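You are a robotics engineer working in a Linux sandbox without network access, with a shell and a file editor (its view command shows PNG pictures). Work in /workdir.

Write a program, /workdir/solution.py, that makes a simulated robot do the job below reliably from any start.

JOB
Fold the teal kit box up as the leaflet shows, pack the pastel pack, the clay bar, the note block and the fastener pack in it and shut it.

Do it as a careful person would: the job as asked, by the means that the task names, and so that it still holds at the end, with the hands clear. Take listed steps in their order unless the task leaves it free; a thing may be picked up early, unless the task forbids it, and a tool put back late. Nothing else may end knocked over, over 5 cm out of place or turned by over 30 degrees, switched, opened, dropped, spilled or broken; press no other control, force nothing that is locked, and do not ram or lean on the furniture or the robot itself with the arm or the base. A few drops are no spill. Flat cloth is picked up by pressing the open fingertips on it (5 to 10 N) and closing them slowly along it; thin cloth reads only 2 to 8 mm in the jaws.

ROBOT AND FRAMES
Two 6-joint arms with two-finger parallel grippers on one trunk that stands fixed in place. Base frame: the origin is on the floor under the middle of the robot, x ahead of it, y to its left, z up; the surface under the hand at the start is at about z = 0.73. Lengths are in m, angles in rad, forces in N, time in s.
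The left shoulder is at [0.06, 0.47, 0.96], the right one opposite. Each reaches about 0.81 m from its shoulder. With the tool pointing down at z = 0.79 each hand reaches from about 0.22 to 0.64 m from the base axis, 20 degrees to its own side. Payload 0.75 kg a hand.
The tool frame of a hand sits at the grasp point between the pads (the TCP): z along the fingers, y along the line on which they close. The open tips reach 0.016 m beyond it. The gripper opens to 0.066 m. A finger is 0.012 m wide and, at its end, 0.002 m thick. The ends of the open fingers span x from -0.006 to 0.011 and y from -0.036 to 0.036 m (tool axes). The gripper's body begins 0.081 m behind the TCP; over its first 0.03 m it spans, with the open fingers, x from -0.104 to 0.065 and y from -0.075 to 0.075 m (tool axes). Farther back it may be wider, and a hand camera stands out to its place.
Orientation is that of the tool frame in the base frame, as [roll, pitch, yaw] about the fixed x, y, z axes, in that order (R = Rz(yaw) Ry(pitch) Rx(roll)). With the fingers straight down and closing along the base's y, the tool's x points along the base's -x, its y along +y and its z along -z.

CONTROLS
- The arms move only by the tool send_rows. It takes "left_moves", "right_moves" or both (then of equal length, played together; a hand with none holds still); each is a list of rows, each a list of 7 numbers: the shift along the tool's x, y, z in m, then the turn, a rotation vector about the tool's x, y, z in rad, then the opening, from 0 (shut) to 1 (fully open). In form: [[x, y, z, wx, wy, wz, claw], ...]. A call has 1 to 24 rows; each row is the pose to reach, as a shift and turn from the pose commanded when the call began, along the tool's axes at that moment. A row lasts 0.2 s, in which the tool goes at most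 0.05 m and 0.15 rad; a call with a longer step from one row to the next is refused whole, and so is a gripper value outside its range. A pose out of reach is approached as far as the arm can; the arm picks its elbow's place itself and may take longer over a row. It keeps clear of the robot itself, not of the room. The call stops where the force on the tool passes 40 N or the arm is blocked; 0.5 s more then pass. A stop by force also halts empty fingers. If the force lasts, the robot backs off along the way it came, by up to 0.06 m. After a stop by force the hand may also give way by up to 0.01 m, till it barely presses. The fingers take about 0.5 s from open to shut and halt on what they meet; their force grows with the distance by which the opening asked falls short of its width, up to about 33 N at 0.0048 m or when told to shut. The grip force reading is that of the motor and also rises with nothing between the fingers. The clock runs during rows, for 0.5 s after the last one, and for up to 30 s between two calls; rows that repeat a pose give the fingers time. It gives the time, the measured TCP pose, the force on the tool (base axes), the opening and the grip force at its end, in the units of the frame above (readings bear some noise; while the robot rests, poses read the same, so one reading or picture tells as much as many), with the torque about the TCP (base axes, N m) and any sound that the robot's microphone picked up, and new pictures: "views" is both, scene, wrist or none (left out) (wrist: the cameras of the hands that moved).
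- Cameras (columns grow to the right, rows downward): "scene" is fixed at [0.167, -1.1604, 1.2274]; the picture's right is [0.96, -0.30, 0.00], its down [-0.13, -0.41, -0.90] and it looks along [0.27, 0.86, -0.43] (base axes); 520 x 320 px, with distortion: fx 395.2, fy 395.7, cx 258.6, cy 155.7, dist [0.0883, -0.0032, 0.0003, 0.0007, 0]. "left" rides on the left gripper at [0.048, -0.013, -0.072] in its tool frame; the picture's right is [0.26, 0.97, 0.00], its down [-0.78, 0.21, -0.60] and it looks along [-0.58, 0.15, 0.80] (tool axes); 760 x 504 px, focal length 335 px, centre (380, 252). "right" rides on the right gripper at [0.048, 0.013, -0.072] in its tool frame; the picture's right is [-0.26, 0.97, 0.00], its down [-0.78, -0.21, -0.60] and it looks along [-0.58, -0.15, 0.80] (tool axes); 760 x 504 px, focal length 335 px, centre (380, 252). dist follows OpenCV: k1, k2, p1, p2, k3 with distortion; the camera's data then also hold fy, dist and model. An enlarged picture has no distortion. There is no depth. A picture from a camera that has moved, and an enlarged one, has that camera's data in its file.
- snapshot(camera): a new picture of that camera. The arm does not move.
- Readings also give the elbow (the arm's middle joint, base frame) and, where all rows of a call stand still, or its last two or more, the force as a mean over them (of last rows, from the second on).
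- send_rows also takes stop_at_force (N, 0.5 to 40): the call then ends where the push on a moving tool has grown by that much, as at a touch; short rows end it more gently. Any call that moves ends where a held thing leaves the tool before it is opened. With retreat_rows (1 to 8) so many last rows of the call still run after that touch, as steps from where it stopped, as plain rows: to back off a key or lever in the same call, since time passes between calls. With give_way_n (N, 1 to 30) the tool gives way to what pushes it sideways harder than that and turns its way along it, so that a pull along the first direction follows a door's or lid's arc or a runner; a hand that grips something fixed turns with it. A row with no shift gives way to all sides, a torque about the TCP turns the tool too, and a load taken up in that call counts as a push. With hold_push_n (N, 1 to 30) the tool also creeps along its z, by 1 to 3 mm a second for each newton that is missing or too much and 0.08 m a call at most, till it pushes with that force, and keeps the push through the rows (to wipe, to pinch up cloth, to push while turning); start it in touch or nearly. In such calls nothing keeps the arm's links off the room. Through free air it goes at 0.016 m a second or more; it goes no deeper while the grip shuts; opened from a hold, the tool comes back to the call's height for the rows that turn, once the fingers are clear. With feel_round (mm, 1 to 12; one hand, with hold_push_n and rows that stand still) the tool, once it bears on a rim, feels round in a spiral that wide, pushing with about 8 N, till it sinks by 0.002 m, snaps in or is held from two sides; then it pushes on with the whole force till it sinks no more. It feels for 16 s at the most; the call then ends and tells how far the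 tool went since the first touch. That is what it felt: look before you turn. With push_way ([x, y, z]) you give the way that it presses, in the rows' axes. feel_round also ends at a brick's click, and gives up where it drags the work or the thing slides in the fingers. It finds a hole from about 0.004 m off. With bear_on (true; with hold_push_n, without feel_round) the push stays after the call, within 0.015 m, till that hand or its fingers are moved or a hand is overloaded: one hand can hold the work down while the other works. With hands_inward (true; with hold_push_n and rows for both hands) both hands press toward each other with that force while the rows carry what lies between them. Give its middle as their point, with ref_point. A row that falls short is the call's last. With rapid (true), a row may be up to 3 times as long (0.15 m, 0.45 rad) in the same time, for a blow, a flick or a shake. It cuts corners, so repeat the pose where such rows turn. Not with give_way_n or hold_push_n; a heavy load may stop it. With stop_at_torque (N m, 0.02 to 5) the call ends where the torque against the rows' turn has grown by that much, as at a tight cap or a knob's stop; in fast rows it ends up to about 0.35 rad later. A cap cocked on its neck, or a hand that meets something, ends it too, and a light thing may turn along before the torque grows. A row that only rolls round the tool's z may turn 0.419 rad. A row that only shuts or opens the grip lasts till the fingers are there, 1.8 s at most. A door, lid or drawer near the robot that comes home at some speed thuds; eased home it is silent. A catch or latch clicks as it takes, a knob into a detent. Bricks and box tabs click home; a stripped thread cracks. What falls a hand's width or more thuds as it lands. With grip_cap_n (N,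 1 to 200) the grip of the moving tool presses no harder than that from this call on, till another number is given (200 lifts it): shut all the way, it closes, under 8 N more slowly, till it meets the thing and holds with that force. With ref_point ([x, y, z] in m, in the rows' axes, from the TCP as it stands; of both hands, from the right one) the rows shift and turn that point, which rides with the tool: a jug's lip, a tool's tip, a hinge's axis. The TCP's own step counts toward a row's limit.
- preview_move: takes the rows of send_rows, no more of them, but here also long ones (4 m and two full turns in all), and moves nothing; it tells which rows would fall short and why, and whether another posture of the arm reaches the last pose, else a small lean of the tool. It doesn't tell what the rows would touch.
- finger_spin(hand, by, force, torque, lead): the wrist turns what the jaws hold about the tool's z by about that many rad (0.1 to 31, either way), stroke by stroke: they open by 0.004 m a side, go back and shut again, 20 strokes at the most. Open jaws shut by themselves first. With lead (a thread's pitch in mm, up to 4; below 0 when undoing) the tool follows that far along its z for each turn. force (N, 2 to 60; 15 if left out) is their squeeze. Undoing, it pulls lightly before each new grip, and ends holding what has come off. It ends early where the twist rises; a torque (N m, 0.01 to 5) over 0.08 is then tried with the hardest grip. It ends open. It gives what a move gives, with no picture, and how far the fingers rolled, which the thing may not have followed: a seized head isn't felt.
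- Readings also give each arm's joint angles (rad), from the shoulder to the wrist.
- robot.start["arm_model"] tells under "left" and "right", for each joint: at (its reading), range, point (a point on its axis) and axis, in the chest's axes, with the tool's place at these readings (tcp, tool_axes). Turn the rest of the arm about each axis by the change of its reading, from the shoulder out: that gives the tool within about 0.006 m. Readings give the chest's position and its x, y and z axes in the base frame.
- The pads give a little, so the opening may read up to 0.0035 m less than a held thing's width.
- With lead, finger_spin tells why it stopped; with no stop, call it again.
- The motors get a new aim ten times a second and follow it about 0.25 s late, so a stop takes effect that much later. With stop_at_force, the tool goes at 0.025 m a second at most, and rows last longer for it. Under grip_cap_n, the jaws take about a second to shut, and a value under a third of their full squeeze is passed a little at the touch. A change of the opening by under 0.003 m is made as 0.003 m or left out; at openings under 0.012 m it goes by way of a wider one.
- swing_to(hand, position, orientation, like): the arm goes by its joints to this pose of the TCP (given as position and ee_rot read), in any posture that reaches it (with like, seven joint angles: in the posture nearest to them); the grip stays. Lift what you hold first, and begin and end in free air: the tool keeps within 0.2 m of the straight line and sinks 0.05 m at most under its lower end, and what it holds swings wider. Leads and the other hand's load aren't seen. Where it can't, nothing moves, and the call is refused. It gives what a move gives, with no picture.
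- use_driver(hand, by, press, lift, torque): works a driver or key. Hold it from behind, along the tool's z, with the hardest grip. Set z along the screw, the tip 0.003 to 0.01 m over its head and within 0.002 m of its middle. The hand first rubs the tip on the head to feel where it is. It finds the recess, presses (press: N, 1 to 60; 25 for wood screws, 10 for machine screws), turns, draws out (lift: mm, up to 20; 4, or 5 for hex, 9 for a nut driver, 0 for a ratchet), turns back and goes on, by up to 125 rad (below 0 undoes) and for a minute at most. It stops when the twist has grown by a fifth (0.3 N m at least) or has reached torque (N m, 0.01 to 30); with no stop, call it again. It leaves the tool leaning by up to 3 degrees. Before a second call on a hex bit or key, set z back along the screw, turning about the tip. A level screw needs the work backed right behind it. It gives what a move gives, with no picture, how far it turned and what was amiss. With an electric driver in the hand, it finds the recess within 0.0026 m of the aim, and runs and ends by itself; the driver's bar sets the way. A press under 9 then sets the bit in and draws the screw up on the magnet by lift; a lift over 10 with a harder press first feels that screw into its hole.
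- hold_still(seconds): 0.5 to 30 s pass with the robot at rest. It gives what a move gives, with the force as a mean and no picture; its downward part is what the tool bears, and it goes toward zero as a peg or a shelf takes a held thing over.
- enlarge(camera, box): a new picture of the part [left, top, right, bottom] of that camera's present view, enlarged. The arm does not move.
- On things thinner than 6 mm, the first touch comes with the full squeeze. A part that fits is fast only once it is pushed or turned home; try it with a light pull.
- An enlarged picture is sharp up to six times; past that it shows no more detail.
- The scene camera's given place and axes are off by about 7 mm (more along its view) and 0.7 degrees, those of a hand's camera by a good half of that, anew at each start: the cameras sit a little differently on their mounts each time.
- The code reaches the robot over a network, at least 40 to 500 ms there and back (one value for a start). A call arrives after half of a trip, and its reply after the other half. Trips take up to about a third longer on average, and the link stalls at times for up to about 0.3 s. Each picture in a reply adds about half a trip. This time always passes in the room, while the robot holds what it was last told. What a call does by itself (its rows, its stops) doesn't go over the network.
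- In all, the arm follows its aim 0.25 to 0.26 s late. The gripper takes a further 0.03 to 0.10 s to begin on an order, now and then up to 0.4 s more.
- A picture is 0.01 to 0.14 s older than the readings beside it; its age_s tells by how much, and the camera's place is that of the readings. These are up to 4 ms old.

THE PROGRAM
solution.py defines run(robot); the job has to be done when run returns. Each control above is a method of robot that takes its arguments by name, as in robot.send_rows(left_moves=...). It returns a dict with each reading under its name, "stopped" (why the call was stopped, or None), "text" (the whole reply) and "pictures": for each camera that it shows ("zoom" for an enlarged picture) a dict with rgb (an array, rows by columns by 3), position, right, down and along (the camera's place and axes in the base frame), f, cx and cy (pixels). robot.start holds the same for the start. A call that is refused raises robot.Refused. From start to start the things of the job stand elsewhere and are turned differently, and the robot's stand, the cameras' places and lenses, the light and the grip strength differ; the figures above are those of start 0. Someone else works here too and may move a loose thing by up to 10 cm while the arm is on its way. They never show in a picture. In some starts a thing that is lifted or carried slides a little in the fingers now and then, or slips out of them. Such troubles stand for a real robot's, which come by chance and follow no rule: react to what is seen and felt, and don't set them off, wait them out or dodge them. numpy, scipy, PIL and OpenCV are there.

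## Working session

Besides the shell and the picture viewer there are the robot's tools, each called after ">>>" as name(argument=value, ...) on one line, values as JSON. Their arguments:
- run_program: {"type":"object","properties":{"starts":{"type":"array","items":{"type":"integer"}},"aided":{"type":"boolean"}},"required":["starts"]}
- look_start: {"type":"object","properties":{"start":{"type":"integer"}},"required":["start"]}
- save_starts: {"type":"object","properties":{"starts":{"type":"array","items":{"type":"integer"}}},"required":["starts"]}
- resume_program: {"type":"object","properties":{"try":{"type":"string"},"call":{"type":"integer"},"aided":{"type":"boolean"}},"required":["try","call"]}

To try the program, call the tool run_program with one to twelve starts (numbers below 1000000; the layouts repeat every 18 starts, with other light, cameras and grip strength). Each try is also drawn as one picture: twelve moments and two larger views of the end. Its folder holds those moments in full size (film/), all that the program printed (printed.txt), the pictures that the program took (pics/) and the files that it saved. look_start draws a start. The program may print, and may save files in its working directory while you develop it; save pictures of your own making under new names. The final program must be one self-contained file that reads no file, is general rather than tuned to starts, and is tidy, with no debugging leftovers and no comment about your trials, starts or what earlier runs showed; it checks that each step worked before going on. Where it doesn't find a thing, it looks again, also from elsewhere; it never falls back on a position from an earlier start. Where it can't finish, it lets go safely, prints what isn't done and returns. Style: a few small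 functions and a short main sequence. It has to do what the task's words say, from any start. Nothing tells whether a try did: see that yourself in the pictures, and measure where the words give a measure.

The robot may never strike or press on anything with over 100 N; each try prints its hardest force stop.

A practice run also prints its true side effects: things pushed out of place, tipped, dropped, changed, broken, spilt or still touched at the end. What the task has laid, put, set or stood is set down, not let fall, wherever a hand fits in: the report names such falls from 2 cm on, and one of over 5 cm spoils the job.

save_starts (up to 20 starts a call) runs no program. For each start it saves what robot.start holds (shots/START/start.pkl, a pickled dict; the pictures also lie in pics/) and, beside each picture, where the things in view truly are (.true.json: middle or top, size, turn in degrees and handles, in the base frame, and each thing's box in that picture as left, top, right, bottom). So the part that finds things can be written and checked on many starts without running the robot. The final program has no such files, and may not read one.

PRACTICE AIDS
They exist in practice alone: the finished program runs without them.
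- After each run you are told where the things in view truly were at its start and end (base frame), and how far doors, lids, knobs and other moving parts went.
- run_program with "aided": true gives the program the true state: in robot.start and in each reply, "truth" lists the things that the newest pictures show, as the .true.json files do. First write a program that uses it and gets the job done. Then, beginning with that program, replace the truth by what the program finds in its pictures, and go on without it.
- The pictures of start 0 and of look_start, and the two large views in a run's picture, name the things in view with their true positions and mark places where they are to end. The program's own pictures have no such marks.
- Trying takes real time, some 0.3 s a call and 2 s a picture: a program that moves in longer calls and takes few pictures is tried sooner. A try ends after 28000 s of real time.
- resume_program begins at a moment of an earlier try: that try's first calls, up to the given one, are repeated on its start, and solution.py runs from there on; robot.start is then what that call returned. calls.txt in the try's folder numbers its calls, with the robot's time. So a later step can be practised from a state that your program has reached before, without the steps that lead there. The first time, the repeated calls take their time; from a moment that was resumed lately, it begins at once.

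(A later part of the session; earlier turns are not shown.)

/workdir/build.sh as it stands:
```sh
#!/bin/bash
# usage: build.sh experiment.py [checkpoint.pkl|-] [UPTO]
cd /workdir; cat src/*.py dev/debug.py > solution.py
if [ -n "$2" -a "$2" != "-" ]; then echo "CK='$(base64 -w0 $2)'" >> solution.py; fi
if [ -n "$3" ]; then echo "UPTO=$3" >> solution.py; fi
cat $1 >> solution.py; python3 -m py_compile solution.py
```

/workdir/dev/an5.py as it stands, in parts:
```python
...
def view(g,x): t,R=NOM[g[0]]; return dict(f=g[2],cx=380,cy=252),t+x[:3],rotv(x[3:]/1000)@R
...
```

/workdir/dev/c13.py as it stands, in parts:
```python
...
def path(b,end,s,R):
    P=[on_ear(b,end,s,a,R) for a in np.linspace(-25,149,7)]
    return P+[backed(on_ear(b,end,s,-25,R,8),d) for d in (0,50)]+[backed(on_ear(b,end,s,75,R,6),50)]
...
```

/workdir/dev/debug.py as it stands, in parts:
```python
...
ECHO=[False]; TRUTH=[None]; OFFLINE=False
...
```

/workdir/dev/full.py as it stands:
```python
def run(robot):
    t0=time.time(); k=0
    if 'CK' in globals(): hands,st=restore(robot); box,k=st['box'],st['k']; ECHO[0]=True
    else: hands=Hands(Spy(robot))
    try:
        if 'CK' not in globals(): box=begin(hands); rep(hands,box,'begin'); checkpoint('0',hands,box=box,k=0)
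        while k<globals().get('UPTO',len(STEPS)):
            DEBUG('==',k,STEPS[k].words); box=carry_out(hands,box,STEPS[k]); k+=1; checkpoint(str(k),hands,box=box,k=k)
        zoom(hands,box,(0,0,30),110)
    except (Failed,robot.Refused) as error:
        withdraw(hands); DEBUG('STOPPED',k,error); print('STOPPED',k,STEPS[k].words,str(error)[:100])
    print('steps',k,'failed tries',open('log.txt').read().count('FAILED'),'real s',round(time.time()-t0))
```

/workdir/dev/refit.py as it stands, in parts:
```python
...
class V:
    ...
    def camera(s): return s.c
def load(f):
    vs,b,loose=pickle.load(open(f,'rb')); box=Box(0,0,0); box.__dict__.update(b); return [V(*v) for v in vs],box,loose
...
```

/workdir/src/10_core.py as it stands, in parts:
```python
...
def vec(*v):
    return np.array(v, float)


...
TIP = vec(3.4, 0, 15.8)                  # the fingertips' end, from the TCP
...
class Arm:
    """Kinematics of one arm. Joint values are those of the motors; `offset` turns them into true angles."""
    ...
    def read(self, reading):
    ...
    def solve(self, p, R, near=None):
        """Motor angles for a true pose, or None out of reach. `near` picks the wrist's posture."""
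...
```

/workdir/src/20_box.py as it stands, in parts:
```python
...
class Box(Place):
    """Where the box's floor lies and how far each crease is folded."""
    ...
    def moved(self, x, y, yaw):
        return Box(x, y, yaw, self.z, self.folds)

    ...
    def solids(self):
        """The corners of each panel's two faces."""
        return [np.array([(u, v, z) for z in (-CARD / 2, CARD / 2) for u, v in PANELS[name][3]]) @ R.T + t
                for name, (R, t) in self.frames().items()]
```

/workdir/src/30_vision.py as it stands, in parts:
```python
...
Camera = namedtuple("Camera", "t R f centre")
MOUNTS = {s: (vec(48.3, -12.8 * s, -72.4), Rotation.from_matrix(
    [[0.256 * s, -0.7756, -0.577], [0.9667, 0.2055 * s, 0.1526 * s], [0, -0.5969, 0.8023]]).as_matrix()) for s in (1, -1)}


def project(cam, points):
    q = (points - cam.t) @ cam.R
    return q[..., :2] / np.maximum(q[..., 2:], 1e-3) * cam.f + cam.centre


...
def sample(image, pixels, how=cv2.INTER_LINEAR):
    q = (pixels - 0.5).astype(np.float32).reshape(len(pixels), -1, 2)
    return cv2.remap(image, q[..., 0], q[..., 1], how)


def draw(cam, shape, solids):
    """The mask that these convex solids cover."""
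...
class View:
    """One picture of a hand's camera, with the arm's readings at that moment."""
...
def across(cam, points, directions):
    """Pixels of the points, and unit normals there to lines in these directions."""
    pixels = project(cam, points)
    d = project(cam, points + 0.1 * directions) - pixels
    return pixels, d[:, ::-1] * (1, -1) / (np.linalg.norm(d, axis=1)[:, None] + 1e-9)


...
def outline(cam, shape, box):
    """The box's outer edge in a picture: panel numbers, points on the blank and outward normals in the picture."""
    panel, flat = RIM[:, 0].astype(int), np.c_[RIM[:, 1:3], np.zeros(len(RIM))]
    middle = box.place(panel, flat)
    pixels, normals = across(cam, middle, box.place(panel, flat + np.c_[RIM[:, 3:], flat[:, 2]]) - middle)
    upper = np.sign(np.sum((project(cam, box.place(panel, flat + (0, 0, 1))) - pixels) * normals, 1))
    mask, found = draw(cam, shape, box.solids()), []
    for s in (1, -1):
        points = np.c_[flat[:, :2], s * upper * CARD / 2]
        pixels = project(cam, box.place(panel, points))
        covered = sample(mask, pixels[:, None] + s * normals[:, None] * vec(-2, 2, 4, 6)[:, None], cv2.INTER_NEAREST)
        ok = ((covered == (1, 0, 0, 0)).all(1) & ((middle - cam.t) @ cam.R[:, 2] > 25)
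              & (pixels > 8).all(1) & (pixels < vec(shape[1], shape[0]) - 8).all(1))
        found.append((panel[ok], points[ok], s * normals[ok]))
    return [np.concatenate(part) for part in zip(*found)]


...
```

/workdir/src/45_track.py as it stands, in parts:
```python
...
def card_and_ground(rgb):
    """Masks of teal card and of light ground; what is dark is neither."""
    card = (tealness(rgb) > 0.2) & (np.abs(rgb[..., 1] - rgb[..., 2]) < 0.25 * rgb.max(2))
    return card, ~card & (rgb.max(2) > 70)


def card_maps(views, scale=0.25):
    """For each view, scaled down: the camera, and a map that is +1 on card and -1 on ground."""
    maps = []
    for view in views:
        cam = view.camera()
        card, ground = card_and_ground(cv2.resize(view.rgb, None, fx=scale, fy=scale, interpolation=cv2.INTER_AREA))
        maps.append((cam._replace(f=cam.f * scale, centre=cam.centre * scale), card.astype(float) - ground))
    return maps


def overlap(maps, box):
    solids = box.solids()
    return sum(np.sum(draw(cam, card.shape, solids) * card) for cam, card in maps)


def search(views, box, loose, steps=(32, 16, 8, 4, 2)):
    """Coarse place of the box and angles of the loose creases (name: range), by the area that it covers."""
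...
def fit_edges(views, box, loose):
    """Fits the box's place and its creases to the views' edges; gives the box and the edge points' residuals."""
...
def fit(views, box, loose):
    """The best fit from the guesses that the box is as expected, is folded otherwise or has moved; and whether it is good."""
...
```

View /workdir/m.png

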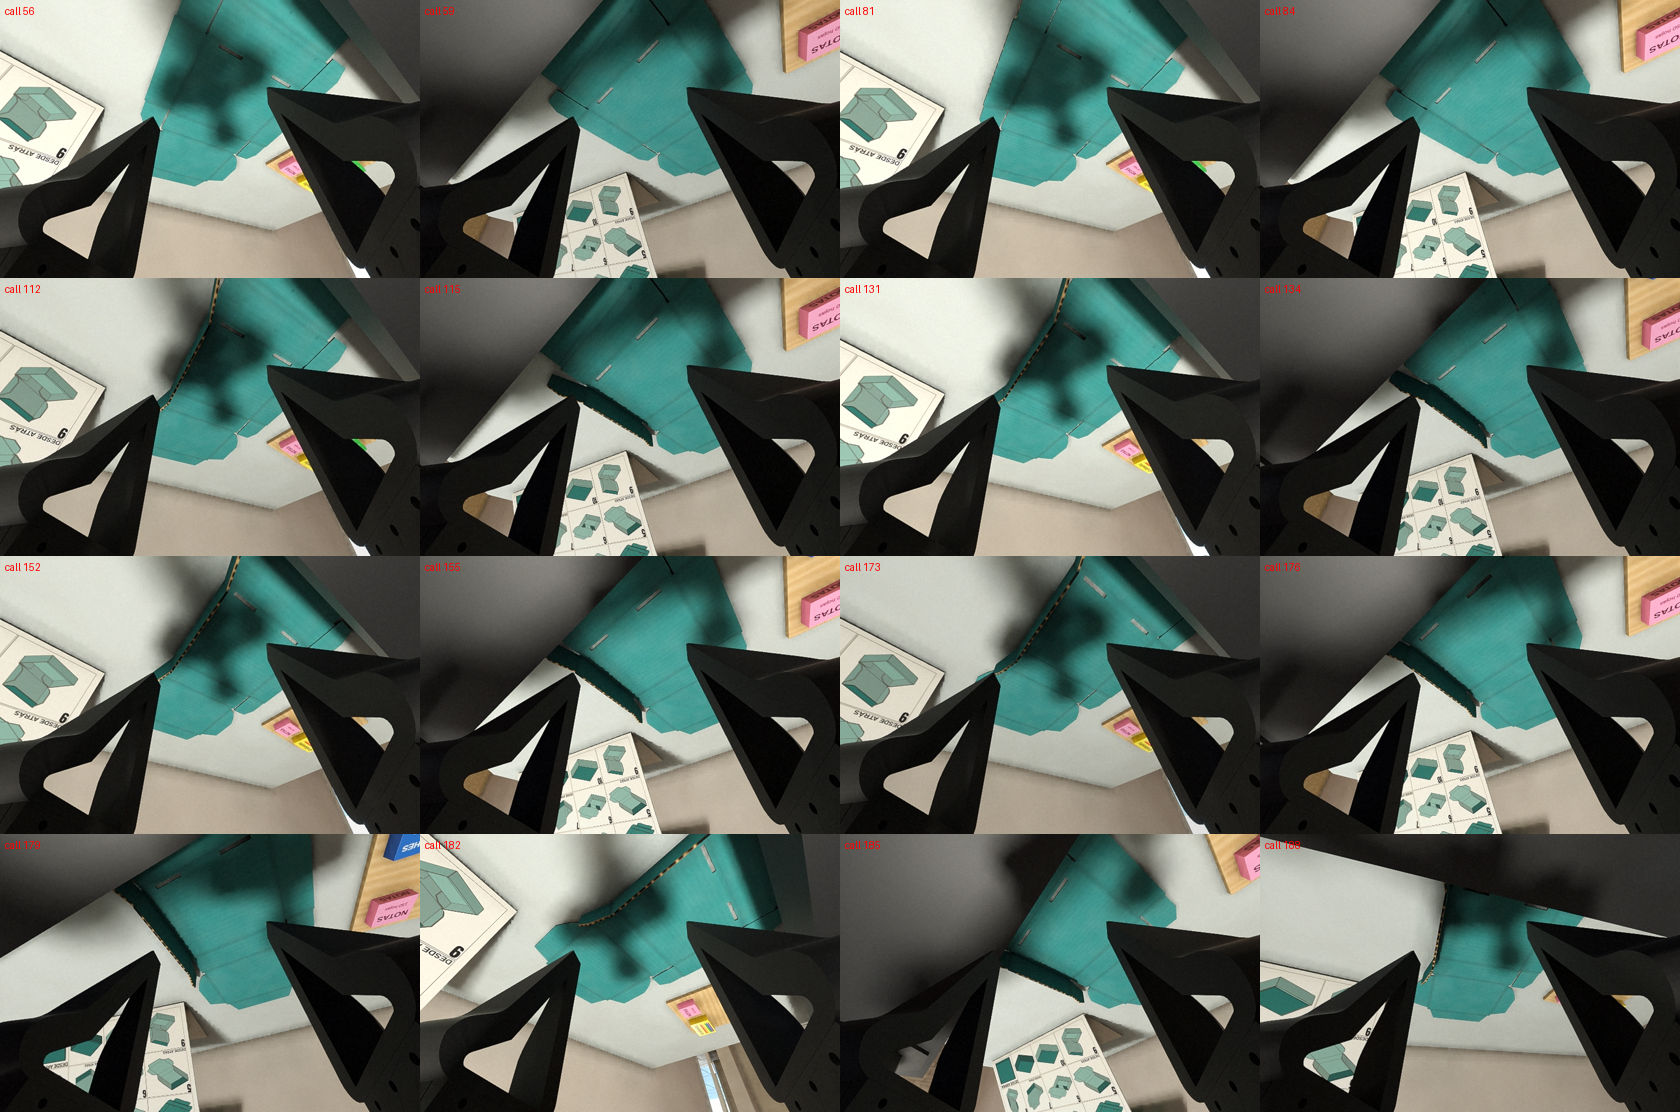

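```bash
cd /workdir && ./build.sh dev/full.py - 2 && echo ok
```

```text
ok
```

>>> run_program(starts=[3009], aided=true)

```text
start 3009: the program ran to its end; ended at 344 s after 202 calls; force stops 0; side effects: none; picture: runs/084_start3009/film.png
truly, at the start (base frame, m): teal kit box middle [0.324, -0.123, 0.731], turned -85.0 degrees; pastel pack middle [0.394, 0.191, 0.747], turned -97.0 degrees; teal kit box inside top [0.326, -0.123, 0.733], turned -85.0 degrees; clay bar middle [0.305, 0.203, 0.748], turned -97.0 degrees; note block middle [0.381, 0.089, 0.747], turned -97.0 degrees; fastener pack middle [0.292, 0.101, 0.748], turned -97.0 degrees; teal kit box back wall middle [0.412, -0.115, 0.731], turned to -0.0 degrees (shut 90.0, open 0.0); teal kit box left side middle [0.314, -0.021, 0.731], turned to 0.0 degrees (shut 90.0, open 0.0); teal kit box front wall middle [0.236, -0.132, 0.731], turned to -0.0 degrees (shut 90.0, open 0.0); teal kit box left back ear middle [0.402, -0.013, 0.731], turned to 0.0 degrees (shut 90.0, open 0.0); teal kit box right side middle [0.334, -0.226, 0.731], turned to 0.0 degrees (shut 90.0, open 0.0); teal kit box wall top middle [0.212, -0.134, 0.731], turned to -0.0 degrees (shut 90.0, open 0.0); teal kit box left front ear middle [0.224, -0.03, 0.731], turned to -0.0 degrees (shut 90.0, open 0.0); teal kit box right back ear middle [0.421, -0.217, 0.731], turned to 0.0 degrees (shut 90.0, open 0.0); school goods board middle [0.344, 0.152, 0.734], turned -97.0 degrees; teal kit box inner wall middle [0.187, -0.137, 0.731], turned to 0.0 degrees (shut 90.0, open 0.0)
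truly, at the end (base frame, m): teal kit box middle [0.311, -0.127, 0.731], turned -90.0 degrees; pastel pack middle [0.394, 0.191, 0.747], turned -97.0 degrees; teal kit box inside top [0.313, -0.127, 0.733], turned -90.0 degrees; clay bar middle [0.305, 0.203, 0.748], turned -97.0 degrees; note block middle [0.381, 0.089, 0.747], turned -97.0 degrees; fastener pack middle [0.292, 0.101, 0.748], turned -97.0 degrees; teal kit box left front ear middle [0.222, -0.038, 0.753], turned to -14.2 degrees (shut 90.0, open 0.0); teal kit box wall top middle [0.198, -0.127, 0.732], turned to -0.0 degrees (shut 90.0, open 0.0); teal kit box front wall middle [0.223, -0.127, 0.732], turned to 0.1 degrees (shut 90.0, open 0.0); teal kit box inner wall middle [0.173, -0.127, 0.732], turned to -0.0 degrees (shut 90.0, open 0.0); teal kit box left side middle [0.311, -0.045, 0.753], turned to 87.6 degrees (shut 90.0, open 0.0); teal kit box right front ear middle [0.223, -0.219, 0.753], turned to -24.3 degrees (shut 90.0, open 0.0); teal kit box right side middle [0.311, -0.208, 0.753], turned to 90.1 degrees (shut 90.0, open 0.0); teal kit box left back ear middle [0.398, -0.039, 0.753], turned to -14.2 degrees (shut 90.0, open 0.0); teal kit box back wall middle [0.399, -0.127, 0.732], turned to 0.1 degrees (shut 90.0, open 0.0); teal kit box right back ear middle [0.396, -0.219, 0.753], turned to -24.3 degrees (shut 90.0, open 0.0)
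truly, parts that move: teal kit box back wall turns from 90 (shut) to 0 (open) degrees: -0 at the start, -0 to 0.2 on the way, 0.1 at the end; teal kit box left side turns from 90 (shut) to 0 (open) degrees: 0 at the start, 0 to 147.1 on the way, 87.6 at the end; teal kit box front wall turns from 90 (shut) to 0 (open) degrees: -0 at the start, -0 to 0.1 on the way, 0.1 at the end; teal kit box left back ear turns from 90 (shut) to 0 (open) degrees: 0 at the start, -30.4 to 0.1 on the way, -14.2 at the end; teal kit box right side turns from 90 (shut) to 0 (open) degrees: 0 at the start, 0 to 151.5 on the way, 90.1 at the end; teal kit box wall top turns from 90 (shut) to 0 (open) degrees: -0 at the start, -0 to -0 on the way, -0 at the end; teal kit box left front ear turns from 90 (shut) to 0 (open) degrees: -0 at the start, -30.4 to -0 on the way, -14.2 at the end; teal kit box right back ear turns from 90 (shut) to 0 (open) degrees: 0 at the start, -48.3 to 0.1 on the way, -24.3 at the end
steps 2 failed tries 0 real s 245
```

```bash
cd /workdir && cp old/solution_081.py solution.py; grep -E "fit|bring|calibr|fold up" runs/084_start3009/log.txt | cut -c1-170; ls runs/083_start3009/pics | sed -n 7,10p; cat runs/083_start3009/pics/007_right.json | tr -d ' \n' | cut -c1-500; echo; ls -d runs/07[5-9]_* runs/080* | tr '\n' ' '; cat dev/refit.py
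```

```text
calibrated 14 14 0.3 [ 329.  -122.3    5.9  731.    14.2   -5.8   -4.3  -28.4   18.   -33.3    1.7    0.1    2.6    4.4    2.3   -0.2   -2.1    0.    -4.9   14.9  -12.3  
  fit1: 329.0 -121.7 5.9  n=299/311
== 0 fold up the right side
  bring 329.0 -121.7 5.9 to 310 -125
  fit2: 329.0 -122.7 5.8 RS=16 RFE=3 RBE=0 n=299/308
[89] fold up the right side: RS=16 box(-5 -1 -0 y-1 t0)
  bring 329.0 -122.7 5.8 to 310 -125
  fit3: 330.7 -121.4 5.7 RS=91 RFE=-1 RBE=-27 n=285/334
[119] fold up the right side: RBE=-24 RFE=-24 RS=90 box(-7 -2 1 y-1 t0)
== 1 fold up the left side
  bring 330.7 -121.4 5.7 to 310 -125
  fit4: 315.1 -126.3 -0.1  n=273/303
  bring 315.1 -126.3 -0.1 to 310 -125
  fit5: 332.0 -126.5 -0.3 LS=11 LFE=0 LBE=-19 RBE=-29 n=155/278
  fit6: 315.8 -126.0 0.1 LS=11 LFE=0 LBE=-0 RS=94 n=277/303
[170] fold up the left side: LS=11 box(-6 -2 1 y-0 t0)
  bring 315.8 -126.0 0.1 to 310 -125
  fit7: 316.2 -125.9 0.3 LS=91 LFE=-13 LBE=-16 RS=92 n=266/312
[200] fold up the left side: LBE=-14 LFE=-14 LS=88 box(-5 -1 -0 y-0 t0)
007_right.json
007_right.png
011_right.json
011_right.png
{"position":[0.2678,-0.1408,1.12],"right":[0.2554,0.9669,-0.0029],"down":[0.7757,-0.203,0.5976],"along":[0.5773,-0.1548,-0.8018],"f":335.3,"cx":380.0,"cy":252.0,"age_s":0.037}

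runs/075_start3 runs/076_start10 runs/076_start11 runs/076_start12 runs/076_start13 runs/076_start14 runs/076_start15 runs/076_start16 runs/076_start17 runs/076_start9 runs/077_start11 runs/077_start18 runs/077_start19 runs/077_start20 runs/077_start21 runs/077_start22 runs/077_start23 runs/077_start24 runs/077_start25 runs/077_start26 runs/077_start9 runs/078_start22 runs/079_start22 runs/080_start9 import sys
exec(open('/workdir/dev/lib.py').read()); OFFLINE=True; ECHO[0]=True
class V:
    def __init__(s,j,c): s.rgb=cv2.imdecode(j,1).astype(np.float32); s.c=Camera(*c)
    def camera(s): return s.c
def load(f):
    vs,b,loose=pickle.load(open(f,'rb')); box=Box(0,0,0); box.__dict__.update(b); return [V(*v) for v in vs],box,loose
if __name__=='__main__':
    for f in sys.argv[1:]:
        vs,box,loose=load(f); t=time.time(); print(f[-22:],fit(vs,box,loose)[1],round(time.time()-t,1))
```

```bash
cd /workdir && cat dev/lib.py | head -5; cat > /tmp/f5.py <<'E'
exec(open('/workdir/dev/refit.py').read().split("if __name__")[0])
vs,box,loose=load('runs/084_start3009/fit05.pkl')
maps=card_maps(vs,1.0)
top=cv2.imread('runs/084_start3009/fit05.jpg')
bot=np.hstack([cv2.cvtColor(((m+1)*127).astype(np.uint8),cv2.COLOR_GRAY2BGR) for _,m in maps])
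cv2.imwrite('m.png',np.vstack([top,bot]))
m5=card_maps(vs,.5)
for g in (box, search(vs, box, loose, (0, 4, 2)), search(vs, box, loose)):
    f,r=fit_edges(vs,g,loose); print(round(g.x,1),'->',round(f.x,1),round(f.y,1),overlap(m5,f)/3,(np.abs(r)<1).sum(),len(r))
E
python3 /tmp/f5.py
```

```text
import glob
for _f in sorted(glob.glob('/workdir/src/*.py'))+['/workdir/dev/debug.py']: exec(compile(open(_f).read(),_f,'exec'))
class Fake:
    def __init__(s,start): s.start=pickle.load(open(f'/workdir/shots/{start}/start.pkl','rb'))
def layout(s):
315.1 -> 315.5 -126.3 9750.0 267 302
333.1 -> 331.5 -126.5 9889.666666666666 154 291
333.1 -> 331.9 -126.5 9895.0 152 278
```

View /workdir/m.png

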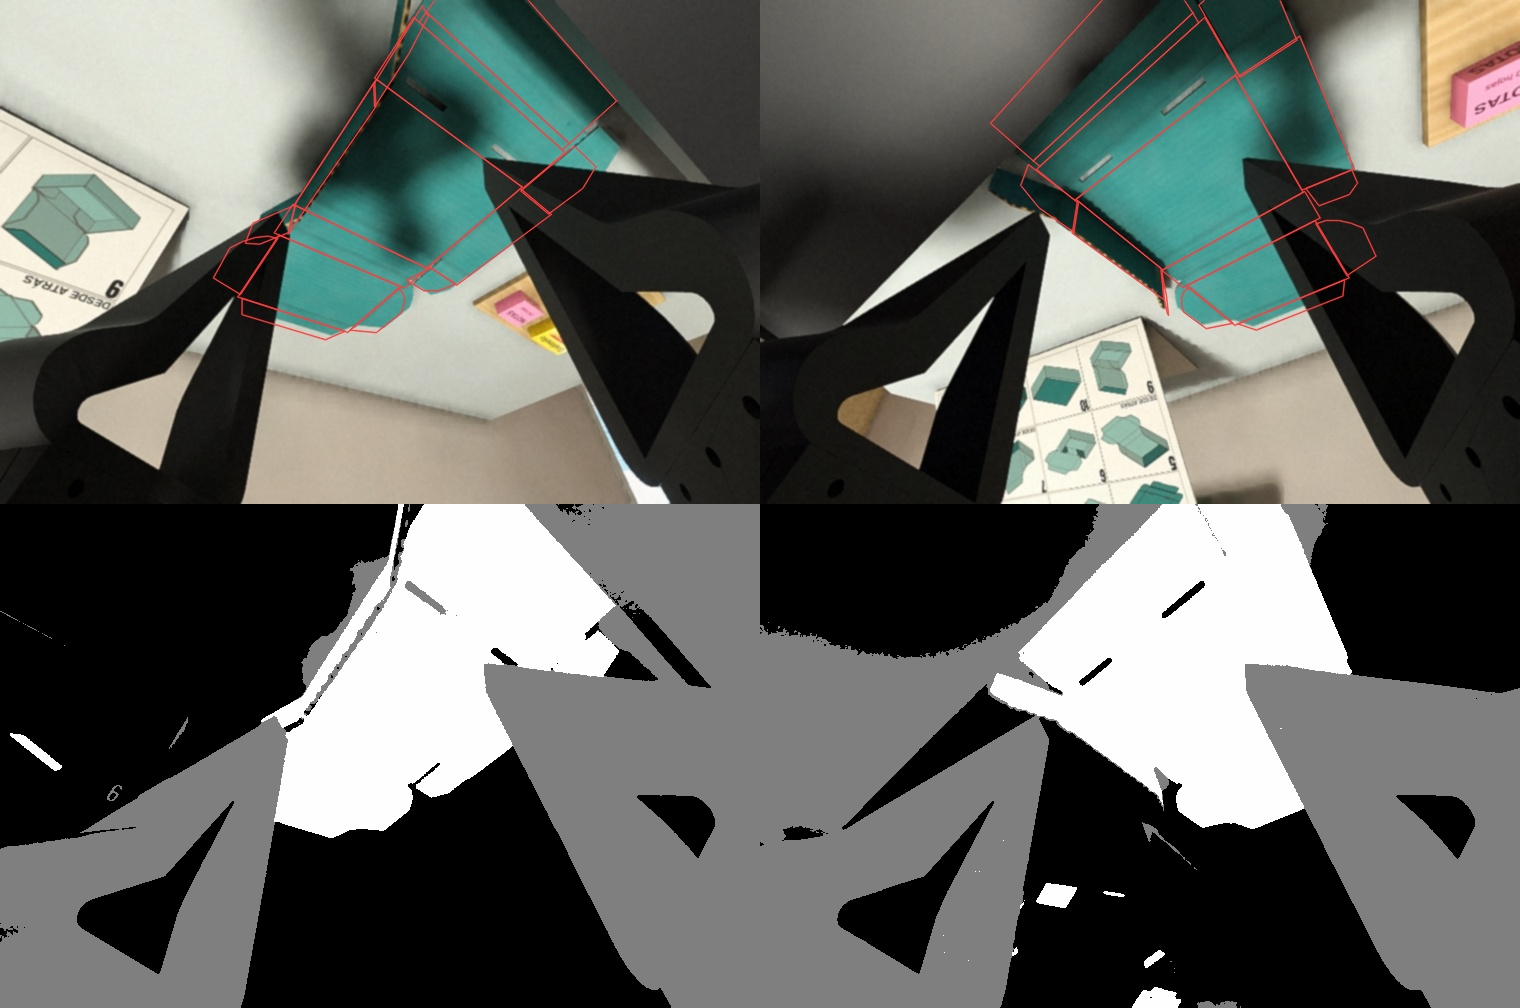

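```bash
cd /workdir && cat > /tmp/deck.py <<'E'
exec(open('/workdir/dev/refit.py').read().split("if __name__")[0])
from scipy.optimize import least_squares
vs,box,loose=load('runs/084_start3009/fit05.pkl')
def plane(v,px):
    c=v.camera(); out=[]
    for p in px:
        r=np.r_[(vec(*p)-c.centre)/c.f,1]@c.R.T; out.append((c.t[0],c.t[2],r[0]/r[2]))
    return out
print('view0 lower',plane(vs[0],[(527,0),(710,183)])); print('view0 upper',plane(vs[0],[(555,0),(745,185)]))
print('view1',plane(vs[1],[(85,325),(260,150),(400,0)]))
a=plane(vs[0],[(555,0),(745,185)]); b=plane(vs[1],[(85,325),(260,150),(400,0)])
sa,sb=np.mean([x[2] for x in a]),np.mean([x[2] for x in b])
z=(b[0][0]-sb*b[0][1]-a[0][0]+sa*a[0][1])/(sa-sb); x=a[0][0]+sa*(z-a[0][1]); print('top edge',x,z)
sl=np.mean([x[2] for x in plane(vs[0],[(527,0),(710,183)])]); print('lower z',a[0][1]+(x-a[0][0])/sl)
E
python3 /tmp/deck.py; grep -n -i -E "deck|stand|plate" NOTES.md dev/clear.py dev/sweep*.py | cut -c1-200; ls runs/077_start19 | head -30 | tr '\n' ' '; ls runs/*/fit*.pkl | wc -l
```

```text
view0 lower [(np.float64(200.18111278334752), np.float64(983.4694808028677), np.float64(0.09948041112637512)), (np.float64(200.18111278334752), np.float64(983.4694808028677), np.float64(0.14241264395074696))]
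view0 upper [(np.float64(200.18111278334752), np.float64(983.4694808028677), np.float64(0.1392534895433493)), (np.float64(200.18111278334752), np.float64(983.4694808028677), np.float64(0.21483653361417318))]
view1 [(np.float64(152.2955399272901), np.float64(981.89940892291), np.float64(-0.2065860309972971)), (np.float64(152.2955399272901), np.float64(981.89940892291), np.float64(-0.20027038553533527)), (np.float64(152.2955399272901), np.float64(981.89940892291), np.float64(-0.18201807404008982))]
top edge 177.32648854603195 854.3801377396867
lower z 794.5047812580306
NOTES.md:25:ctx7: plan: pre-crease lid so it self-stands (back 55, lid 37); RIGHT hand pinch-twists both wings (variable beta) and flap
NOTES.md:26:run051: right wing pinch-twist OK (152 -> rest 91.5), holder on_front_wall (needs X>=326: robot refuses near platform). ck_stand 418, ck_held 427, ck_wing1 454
calls.txt ck_0.pkl ck_1.pkl ck_10.pkl ck_11.pkl ck_12.pkl ck_13.pkl ck_14.pkl ck_15.pkl ck_16.pkl ck_17.pkl ck_18.pkl ck_19.pkl ck_2.pkl ck_20.pkl ck_3.pkl ck_4.pkl ck_5.pkl ck_6.pkl ck_7.pkl ck_8.pkl ck_9.pkl film film.png fit01.jpg fit01.pkl fit01.truth fit02.jpg fit02.pkl fit02.truth 1076
```

```bash
cd /workdir && cat > /tmp/deck2.py <<'E'
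exec(open('/workdir/dev/refit.py').read().split("if __name__")[0])
import glob
rows=[]
for d in ('runs/077_start11','runs/077_start19','runs/077_start22','runs/077_start25','runs/084_start3009'):
    V_=[v for f in sorted(glob.glob(d+'/fit*.pkl')) for v in load(f)[0]]
    xs=np.arange(140,220,1.); zs=np.arange(780,920,2.); S=np.zeros((len(xs),len(zs))); N=S*0
    ys=np.arange(-400,100,5.)
    for v in V_:
        c=v.camera(); g=np.log(v.rgb.max(2)+10)
        P=np.stack(np.meshgrid(xs,zs,ys,indexing='ij'),-1)[...,[0,2,1]].reshape(-1,3)
        px,n=across(c,P,vec(0,1,0)); ok=(px>5).all(1)&(px<(755,499)).all(1)&((P-c.t)@c.R[:,2]>20)
        a=np.zeros(len(P)); i=np.flatnonzero(ok)
        for k in range(0,len(i),30000):
            j=i[k:k+30000]; a[j]=np.abs(sample(g,px[j]+2*n[j])[:,0]-sample(g,px[j]-2*n[j])[:,0])
        S+=np.minimum(a,.5).reshape(len(xs),len(zs),-1).sum(2); N+=ok.reshape(len(xs),len(zs),-1).sum(2)
    R=S/(N+200); i,j=np.unravel_index(R.argmax(),R.shape); print(d,len(V_),xs[i],zs[j],R.max())
    rows.append(cv2.resize((R/R.max()*255).astype(np.uint8).T[::-1],(320,420),interpolation=0))
cv2.imwrite('m.png',np.hstack(rows))
E
python3 /tmp/deck2.py
```

```text
runs/077_start11 56 172.0 836.0 0.27704172199614474
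runs/077_start19 82 179.0 840.0 0.31116352968244954
runs/077_start22 66 174.0 836.0 0.26616741767989527
runs/077_start25 56 184.0 780.0 0.28615707509047883
runs/084_start3009 14 180.0 838.0 0.2335965287971081
```

View /workdir/m.png

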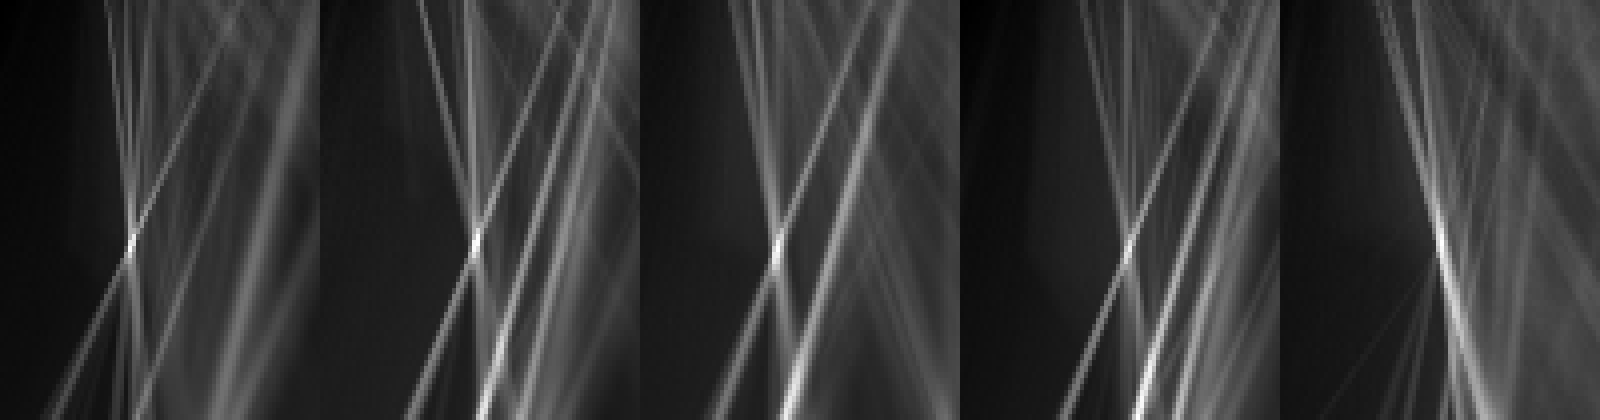

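```bash
cd /workdir && nproc && cp -r src old/src_083 && python3 - <<'E'
import glob
def sub(old,new):
    hits=[f for f in glob.glob('src/*.py') if old in open(f).read()]
    assert len(hits)==1,(old,hits)
    s=open(hits[0]).read(); assert s.count(old)==1; open(hits[0],'w').write(s.replace(old,new))
sub('''def project(cam, points):''','''# The corners of the robot's deck, which hides whatever lies beneath it.
DECK = np.array([(x, y, z) for x in (-100, 185) for y in (-600, 600) for z in (778, 842)], float)


def project(cam, points):''')
sub('''for s in (1, -1)}


# The corners''','''for s in (1, -1)}
# The corners''')
sub("mask, found = draw(cam, shape, box.solids()), []","mask, found = draw(cam, shape, box.solids() + [DECK]), []")
sub('''        cam = view.camera()
        card, ground = card_and_ground(cv2.resize(view.rgb, None, fx=scale, fy=scale, interpolation=cv2.INTER_AREA))
        maps.append((cam._replace(f=cam.f * scale, centre=cam.centre * scale), card.astype(float) - ground))
''','''        cam = view.camera()
        cam = cam._replace(f=cam.f * scale, centre=cam.centre * scale)
        card, ground = card_and_ground(cv2.resize(view.rgb, None, fx=scale, fy=scale, interpolation=cv2.INTER_AREA))
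        maps.append((cam, card.astype(float) - ground * (1 - draw(cam, card.shape, [DECK]))))
''')
E
cat > dev/refit_all.py <<'E'
import sys, glob, os
os.environ['OMP_NUM_THREADS']='1'; os.environ['OPENBLAS_NUM_THREADS']='1'
SRC,OUT=sys.argv[1:3]
for _f in sorted(glob.glob(SRC+'/*.py'))+['/workdir/dev/debug.py']: exec(compile(open(_f).read(),_f,'exec'))
cv2.setNumThreads(1); OFFLINE=True
class V:
    def __init__(s,j,c): s.rgb=cv2.imdecode(j,1).astype(np.float32); s.c=Camera(*c)
    def camera(s): return s.c
LAST=[None]
def DEBUG_FIT(views,box,loose,found,r): LAST[0]=((np.abs(r)<1).sum(),len(r))
def one(f):
    vs,b,loose=pickle.load(open(f,'rb')); box=Box(0,0,0); box.__dict__.update(b)
    found,good=fit([V(*v) for v in vs],box,loose)
    return f,(found.x,found.y,found.yaw),found.folds,bool(good),LAST[0],list(loose)
from multiprocessing import Pool
fs=sorted(f for p in sys.argv[3:] for f in glob.glob(p+'/fit*.pkl'))
with Pool(os.cpu_count()) as P: res=P.map(one,fs,4)
pickle.dump(res,open(OUT,'wb')); print(len(res))
E
time python3 dev/refit_all.py src /tmp/new.pkl 'runs/077_*' 'runs/084_*'; time python3 dev/refit_all.py old/src_083 /tmp/old.pkl 'runs/077_*' 'runs/084_*'
```

```text
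2
348
348
real	1m30.492s
user	2m57.934s
sys	0m0.832s

real	1m28.921s
user	2m54.601s
sys	0m0.645s
```

```bash
cd /workdir && cat > dev/refit_cmp.py <<'E'
import pickle, numpy as np, sys
A,B=(pickle.load(open(f,'rb')) for f in sys.argv[1:3])
print('good',sum(a[3] for a in A),sum(b[3] for b in B),'median inlier share',np.median([a[4][0]/a[4][1] for a in A]),np.median([b[4][0]/b[4][1] for b in B]))
print('lowest shares new',sorted(round(float(b[4][0]/b[4][1]),2) for b in B)[:15], 'lowest counts', sorted(int(b[4][0]) for b in B)[:8])
for a,b in zip(A,B):
    d=np.abs(np.subtract(a[1],b[1])); df={k:(round(float(a[2][k])),round(float(b[2][k]))) for k in a[5] if abs(a[2].get(k,0)-b[2].get(k,0))>4}
    if d.max()>1.2 or df or a[3]!=b[3] or not b[3]:
        t=pickle.load(open(a[0][:-3]+'truth','rb'))[0]; tb=t.get('teal kit box')
        print(a[0][5:],np.round(a[1],1),a[3],tuple(map(int,a[4])),'->',np.round(b[1],1),b[3],tuple(map(int,b[4])),df,'true',tb and np.round(np.array(tb['centre'][:2])*1000))
E
python3 dev/refit_cmp.py /tmp/old.pkl /tmp/new.pkl
cat > /tmp/replay.py <<'E'
import sys, json, types; sys.path.insert(0,'/workdir/dev'); import seq
exec(open('/workdir/dev/lib.py').read()); OFFLINE=True; ECHO[0]=True
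from PIL import Image
n,l,r,bare,st=pickle.loads(zlib.decompress(open('runs/084_start3009/ck_1.pkl','rb').read()))
arm=Arm.__new__(Arm); arm.__dict__.update(r); b=Box(0,0,0); b.__dict__.update(st['box'])
calls,names,pics,snaps=seq.load('runs/083_start3009')
def view(f):
    j=json.load(open(f[:-3]+'json')); Rc=np.array([j['right'],j['down'],j['along']]).T; u,_,vt=np.linalg.svd(Rc); Rc=u@vt
    t,Rm=MOUNTS[-1]; R=Rc@Rm.T; p=1000*vec(*j['position'])-R@t+R@TIP
    off=arm.offset; arm.offset=off*0; q=arm.solve(p,R); arm.offset=off
    v=View.__new__(View); v.arm,v.q,v.width=arm,q,66; v.rgb=cv2.GaussianBlur(np.array(Image.open(f).convert('RGB')).astype(np.float32),(0,0),.8); v.f,v.centre=j['f'],vec(j['cx'],j['cy']); return v
R_=[(snaps[j]+1,p) for j,p in enumerate(pics) if p.endswith('right.png') and snaps[j]>125]
box=b.moved(314,-126,0)
for (c,a),(c2,b2) in zip(R_[::2],R_[1::2]):
    print(c,end=''); loose={('side',1):(0,100)} if c>255 else {}
    found,good=fit([view(a),view(b2)],box.moved(314,-126,0),loose)
    if good: box=found
E
python3 /tmp/replay.py
```

```text
good 347 348 median inlier share 0.8009247188472302 0.8020579152366404
lowest shares new [0.66, 0.68, 0.68, 0.69, 0.7, 0.7, 0.7, 0.71, 0.71, 0.71, 0.71, 0.72, 0.72, 0.72, 0.72] lowest counts [217, 219, 224, 232, 233, 235, 235, 237]
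077_start18/fit06.pkl [ 313.6 -164.4    0.4] True (262, 279) -> [ 313.6 -164.4    0.4] True (263, 279) {('front ear', 1): (0, -21)} true [ 315. -162.]
077_start18/fit07.pkl [ 313.8 -164.2    0.6] True (239, 269) -> [ 313.8 -164.3    0.6] True (235, 264) {('front ear', 1): (-9, -18)} true [ 315. -162.]
077_start19/fit04.pkl [ 328.6 -202.5   11.6] True (288, 331) -> [ 328.1 -202.5   11.6] True (278, 332) {('front ear', -1): (-22, -32)} true [ 325. -201.]
077_start20/fit04.pkl [ 328.7 -124.2  -15.1] True (336, 348) -> [ 329.4 -124.3  -15.1] True (334, 340) {('front ear', -1): (1, -3)} true [ 324. -127.]
077_start20/fit05.pkl [ 328.1 -124.5  -15.2] True (300, 335) -> [ 329.5 -124.6  -15.2] True (306, 324) {} true [ 324. -127.]
077_start20/fit06.pkl [ 328.6 -124.7  -15.2] True (295, 344) -> [ 329.8 -124.9  -15.2] True (307, 340) {} true [ 325. -127.]
077_start20/fit09.pkl [ 3.143e+02 -1.239e+02 -1.000e-01] True (213, 289) -> [ 315.7 -124.    -0. ] True (217, 277) {} true [ 312. -127.]
077_start22/fit03.pkl [ 324.1 -122.2  -13.8] True (321, 348) -> [ 325.4 -122.5  -13.8] True (327, 335) {} true [ 327. -130.]
077_start22/fit04.pkl [ 323.5 -122.4  -13.8] True (327, 352) -> [ 325.  -122.7  -13.9] True (324, 334) {} true [ 327. -130.]
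077_start22/fit05.pkl [ 323.6 -122.1  -14. ] True (326, 348) -> [ 324.8 -122.4  -14. ] True (329, 333) {} true [ 327. -130.]
077_start22/fit06.pkl [ 323.6 -123.2  -14.1] True (318, 349) -> [ 325.3 -123.5  -14.1] True (317, 328) {} true [ 327. -131.]
077_start22/fit07.pkl [ 324.1 -123.   -14.2] True (302, 366) -> [ 325.5 -123.2  -14.3] True (306, 344) {} true [ 328. -131.]
077_start22/fit09.pkl [ 317.9 -128.7   -0.7] True (284, 322) -> [ 318.  -128.7   -0.7] True (271, 316) {('front ear', 1): (0, -6)} true [ 319. -137.]
077_start23/fit02.pkl [ 320.4 -175.1   25.1] True (304, 350) -> [ 321.9 -174.4   25.2] True (297, 321) {} true [ 324. -178.]
077_start23/fit03.pkl [ 320.5 -175.5   24.9] True (315, 350) -> [ 321.8 -174.8   25. ] True (303, 325) {('front ear', -1): (-4, -13)} true [ 324. -178.]
077_start26/fit06.pkl [ 314.8 -126.6    0. ] True (256, 293) -> [ 316.  -126.5    0. ] True (253, 276) {('front ear', 1): (-5, 0)} true [ 314. -128.]
077_start26/fit07.pkl [ 3.158e+02 -1.264e+02  1.000e-01] True (244, 283) -> [ 3.159e+02 -1.263e+02  1.000e-01] True (250, 280) {('front ear', 1): (-17, -22)} true [ 315. -129.]
077_start9/fit02.pkl [ 325.7 -125.7   -7.4] True (268, 299) -> [ 327.8 -125.8   -7.3] True (262, 282) {} true [ 327. -127.]
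084_start3009/fit03.pkl [ 330.3 -121.5    5.8] True (292, 336) -> [ 328.3 -121.7    5.7] True (298, 335) {('front ear', -1): (-1, -25)} true [ 324. -123.]
084_start3009/fit05.pkl [ 3.319e+02 -1.265e+02 -3.000e-01] False (152, 278) -> [ 315.4 -126.3    0. ] True (265, 296) {('back ear', 1): (-19, 0)} true [ 310. -128.]
131  fit1: 316.9 -127.0 0.0 RBE=-20 n=262/308
152  fit2: 300.2 -122.9 -0.5  n=249/286
173  fit3: 281.3 -124.6 -0.4  n=265/284
179  fit4: 281.4 -124.5 -0.4 RS=90 n=282/313
185  fit5: 281.8 -124.0 -0.4 RS=88 n=260/308
203  fit6: 301.2 -125.9 0.2  n=248/278
209  fit7: 301.0 -125.7 0.2  n=270/310
227  fit8: 313.9 -124.8 -0.0 RFE=-10 n=254/289
238  fit9: 313.7 -124.6 -0.1  n=271/312
265  fit10: 313.4 -124.5 -0.0 LS=8 RFE=-14 n=251/296
286  fit11: 296.5 -124.8 -0.5 LS=8 n=254/279
307  fit12: 280.4 -124.3 -0.4 LS=7 n=270/288
328  fit13: 265.3 -125.3 -0.6 LS=8 n=275/299
349  fit14: 247.3 -123.2 -0.3 LS=8 RBE=-15 n=234/261
370  fit15: 245.7 -127.6 -1.2 LS=7 RBE=-10 n=234/274
376  fit16: 245.4 -127.5 -1.3 LS=7 n=270/291
382  fit17: 246.3 -125.5 -1.7 LS=5 RS=88 n=217/256
393  fit18: 245.6 -127.6 -1.2 LS=7 n=255/276
399  fit19: 245.6 -127.4 -1.3 LS=7 RS=89 n=257/281
432  fit20: 247.1 -136.0 -1.1 LS=85 n=223/256
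438  fit21: 246.8 -135.5 -1.2 LS=83 RS=90 n=245/275
444  fit22: 247.5 -133.3 -1.7 LS=85 RS=87 n=203/236
```

```bash
cd /workdir; python3 - <<'E'
import sys; sys.path.insert(0,'/workdir/dev')
import seq
for d in ('3006','3007','3013'):
    calls,names,pics,snaps=seq.load('/workdir/runs/083_start'+d)
    cam={i:p.split('_')[-1][0] for i,p in zip(snaps,pics)}
    s=''
    for i,n in enumerate(names):
        if not ((d=='3006' and 780<=i<880) or (d!='3006' and 360<=i<480)): continue
        if i%20==0: s+=f' [{i+1}]'
        s+={'send_rows':'.','swing_to':'w','hold_still':'H'}.get(n) or cam[i].upper()
    print(d,s)
E
python3 dev/seq.py runs/083_start3006 810 865
```

```text
3006  [781]S..RL....L.......R.R [801]...SR.....ww..R..RS. [821].RL....L..L.....R.R. [841].....SR.....ww..R..R [861]S..RL....S..........
3007  [361]........H...ww....R. [381].RSL....S........... [401]...ww.ww............ [421].......ww...R..RSL.. [441]..S.....ww..R..RSL.. [461]S.....ww..R..RSL....
3013  [361]w...R..RSL...S...... [381].................... [401]....w..ww..ww...R..R [421]SL.....S.....ww..R.. [441]RSL......S.......... [461]H...ww....R..RSL....
```

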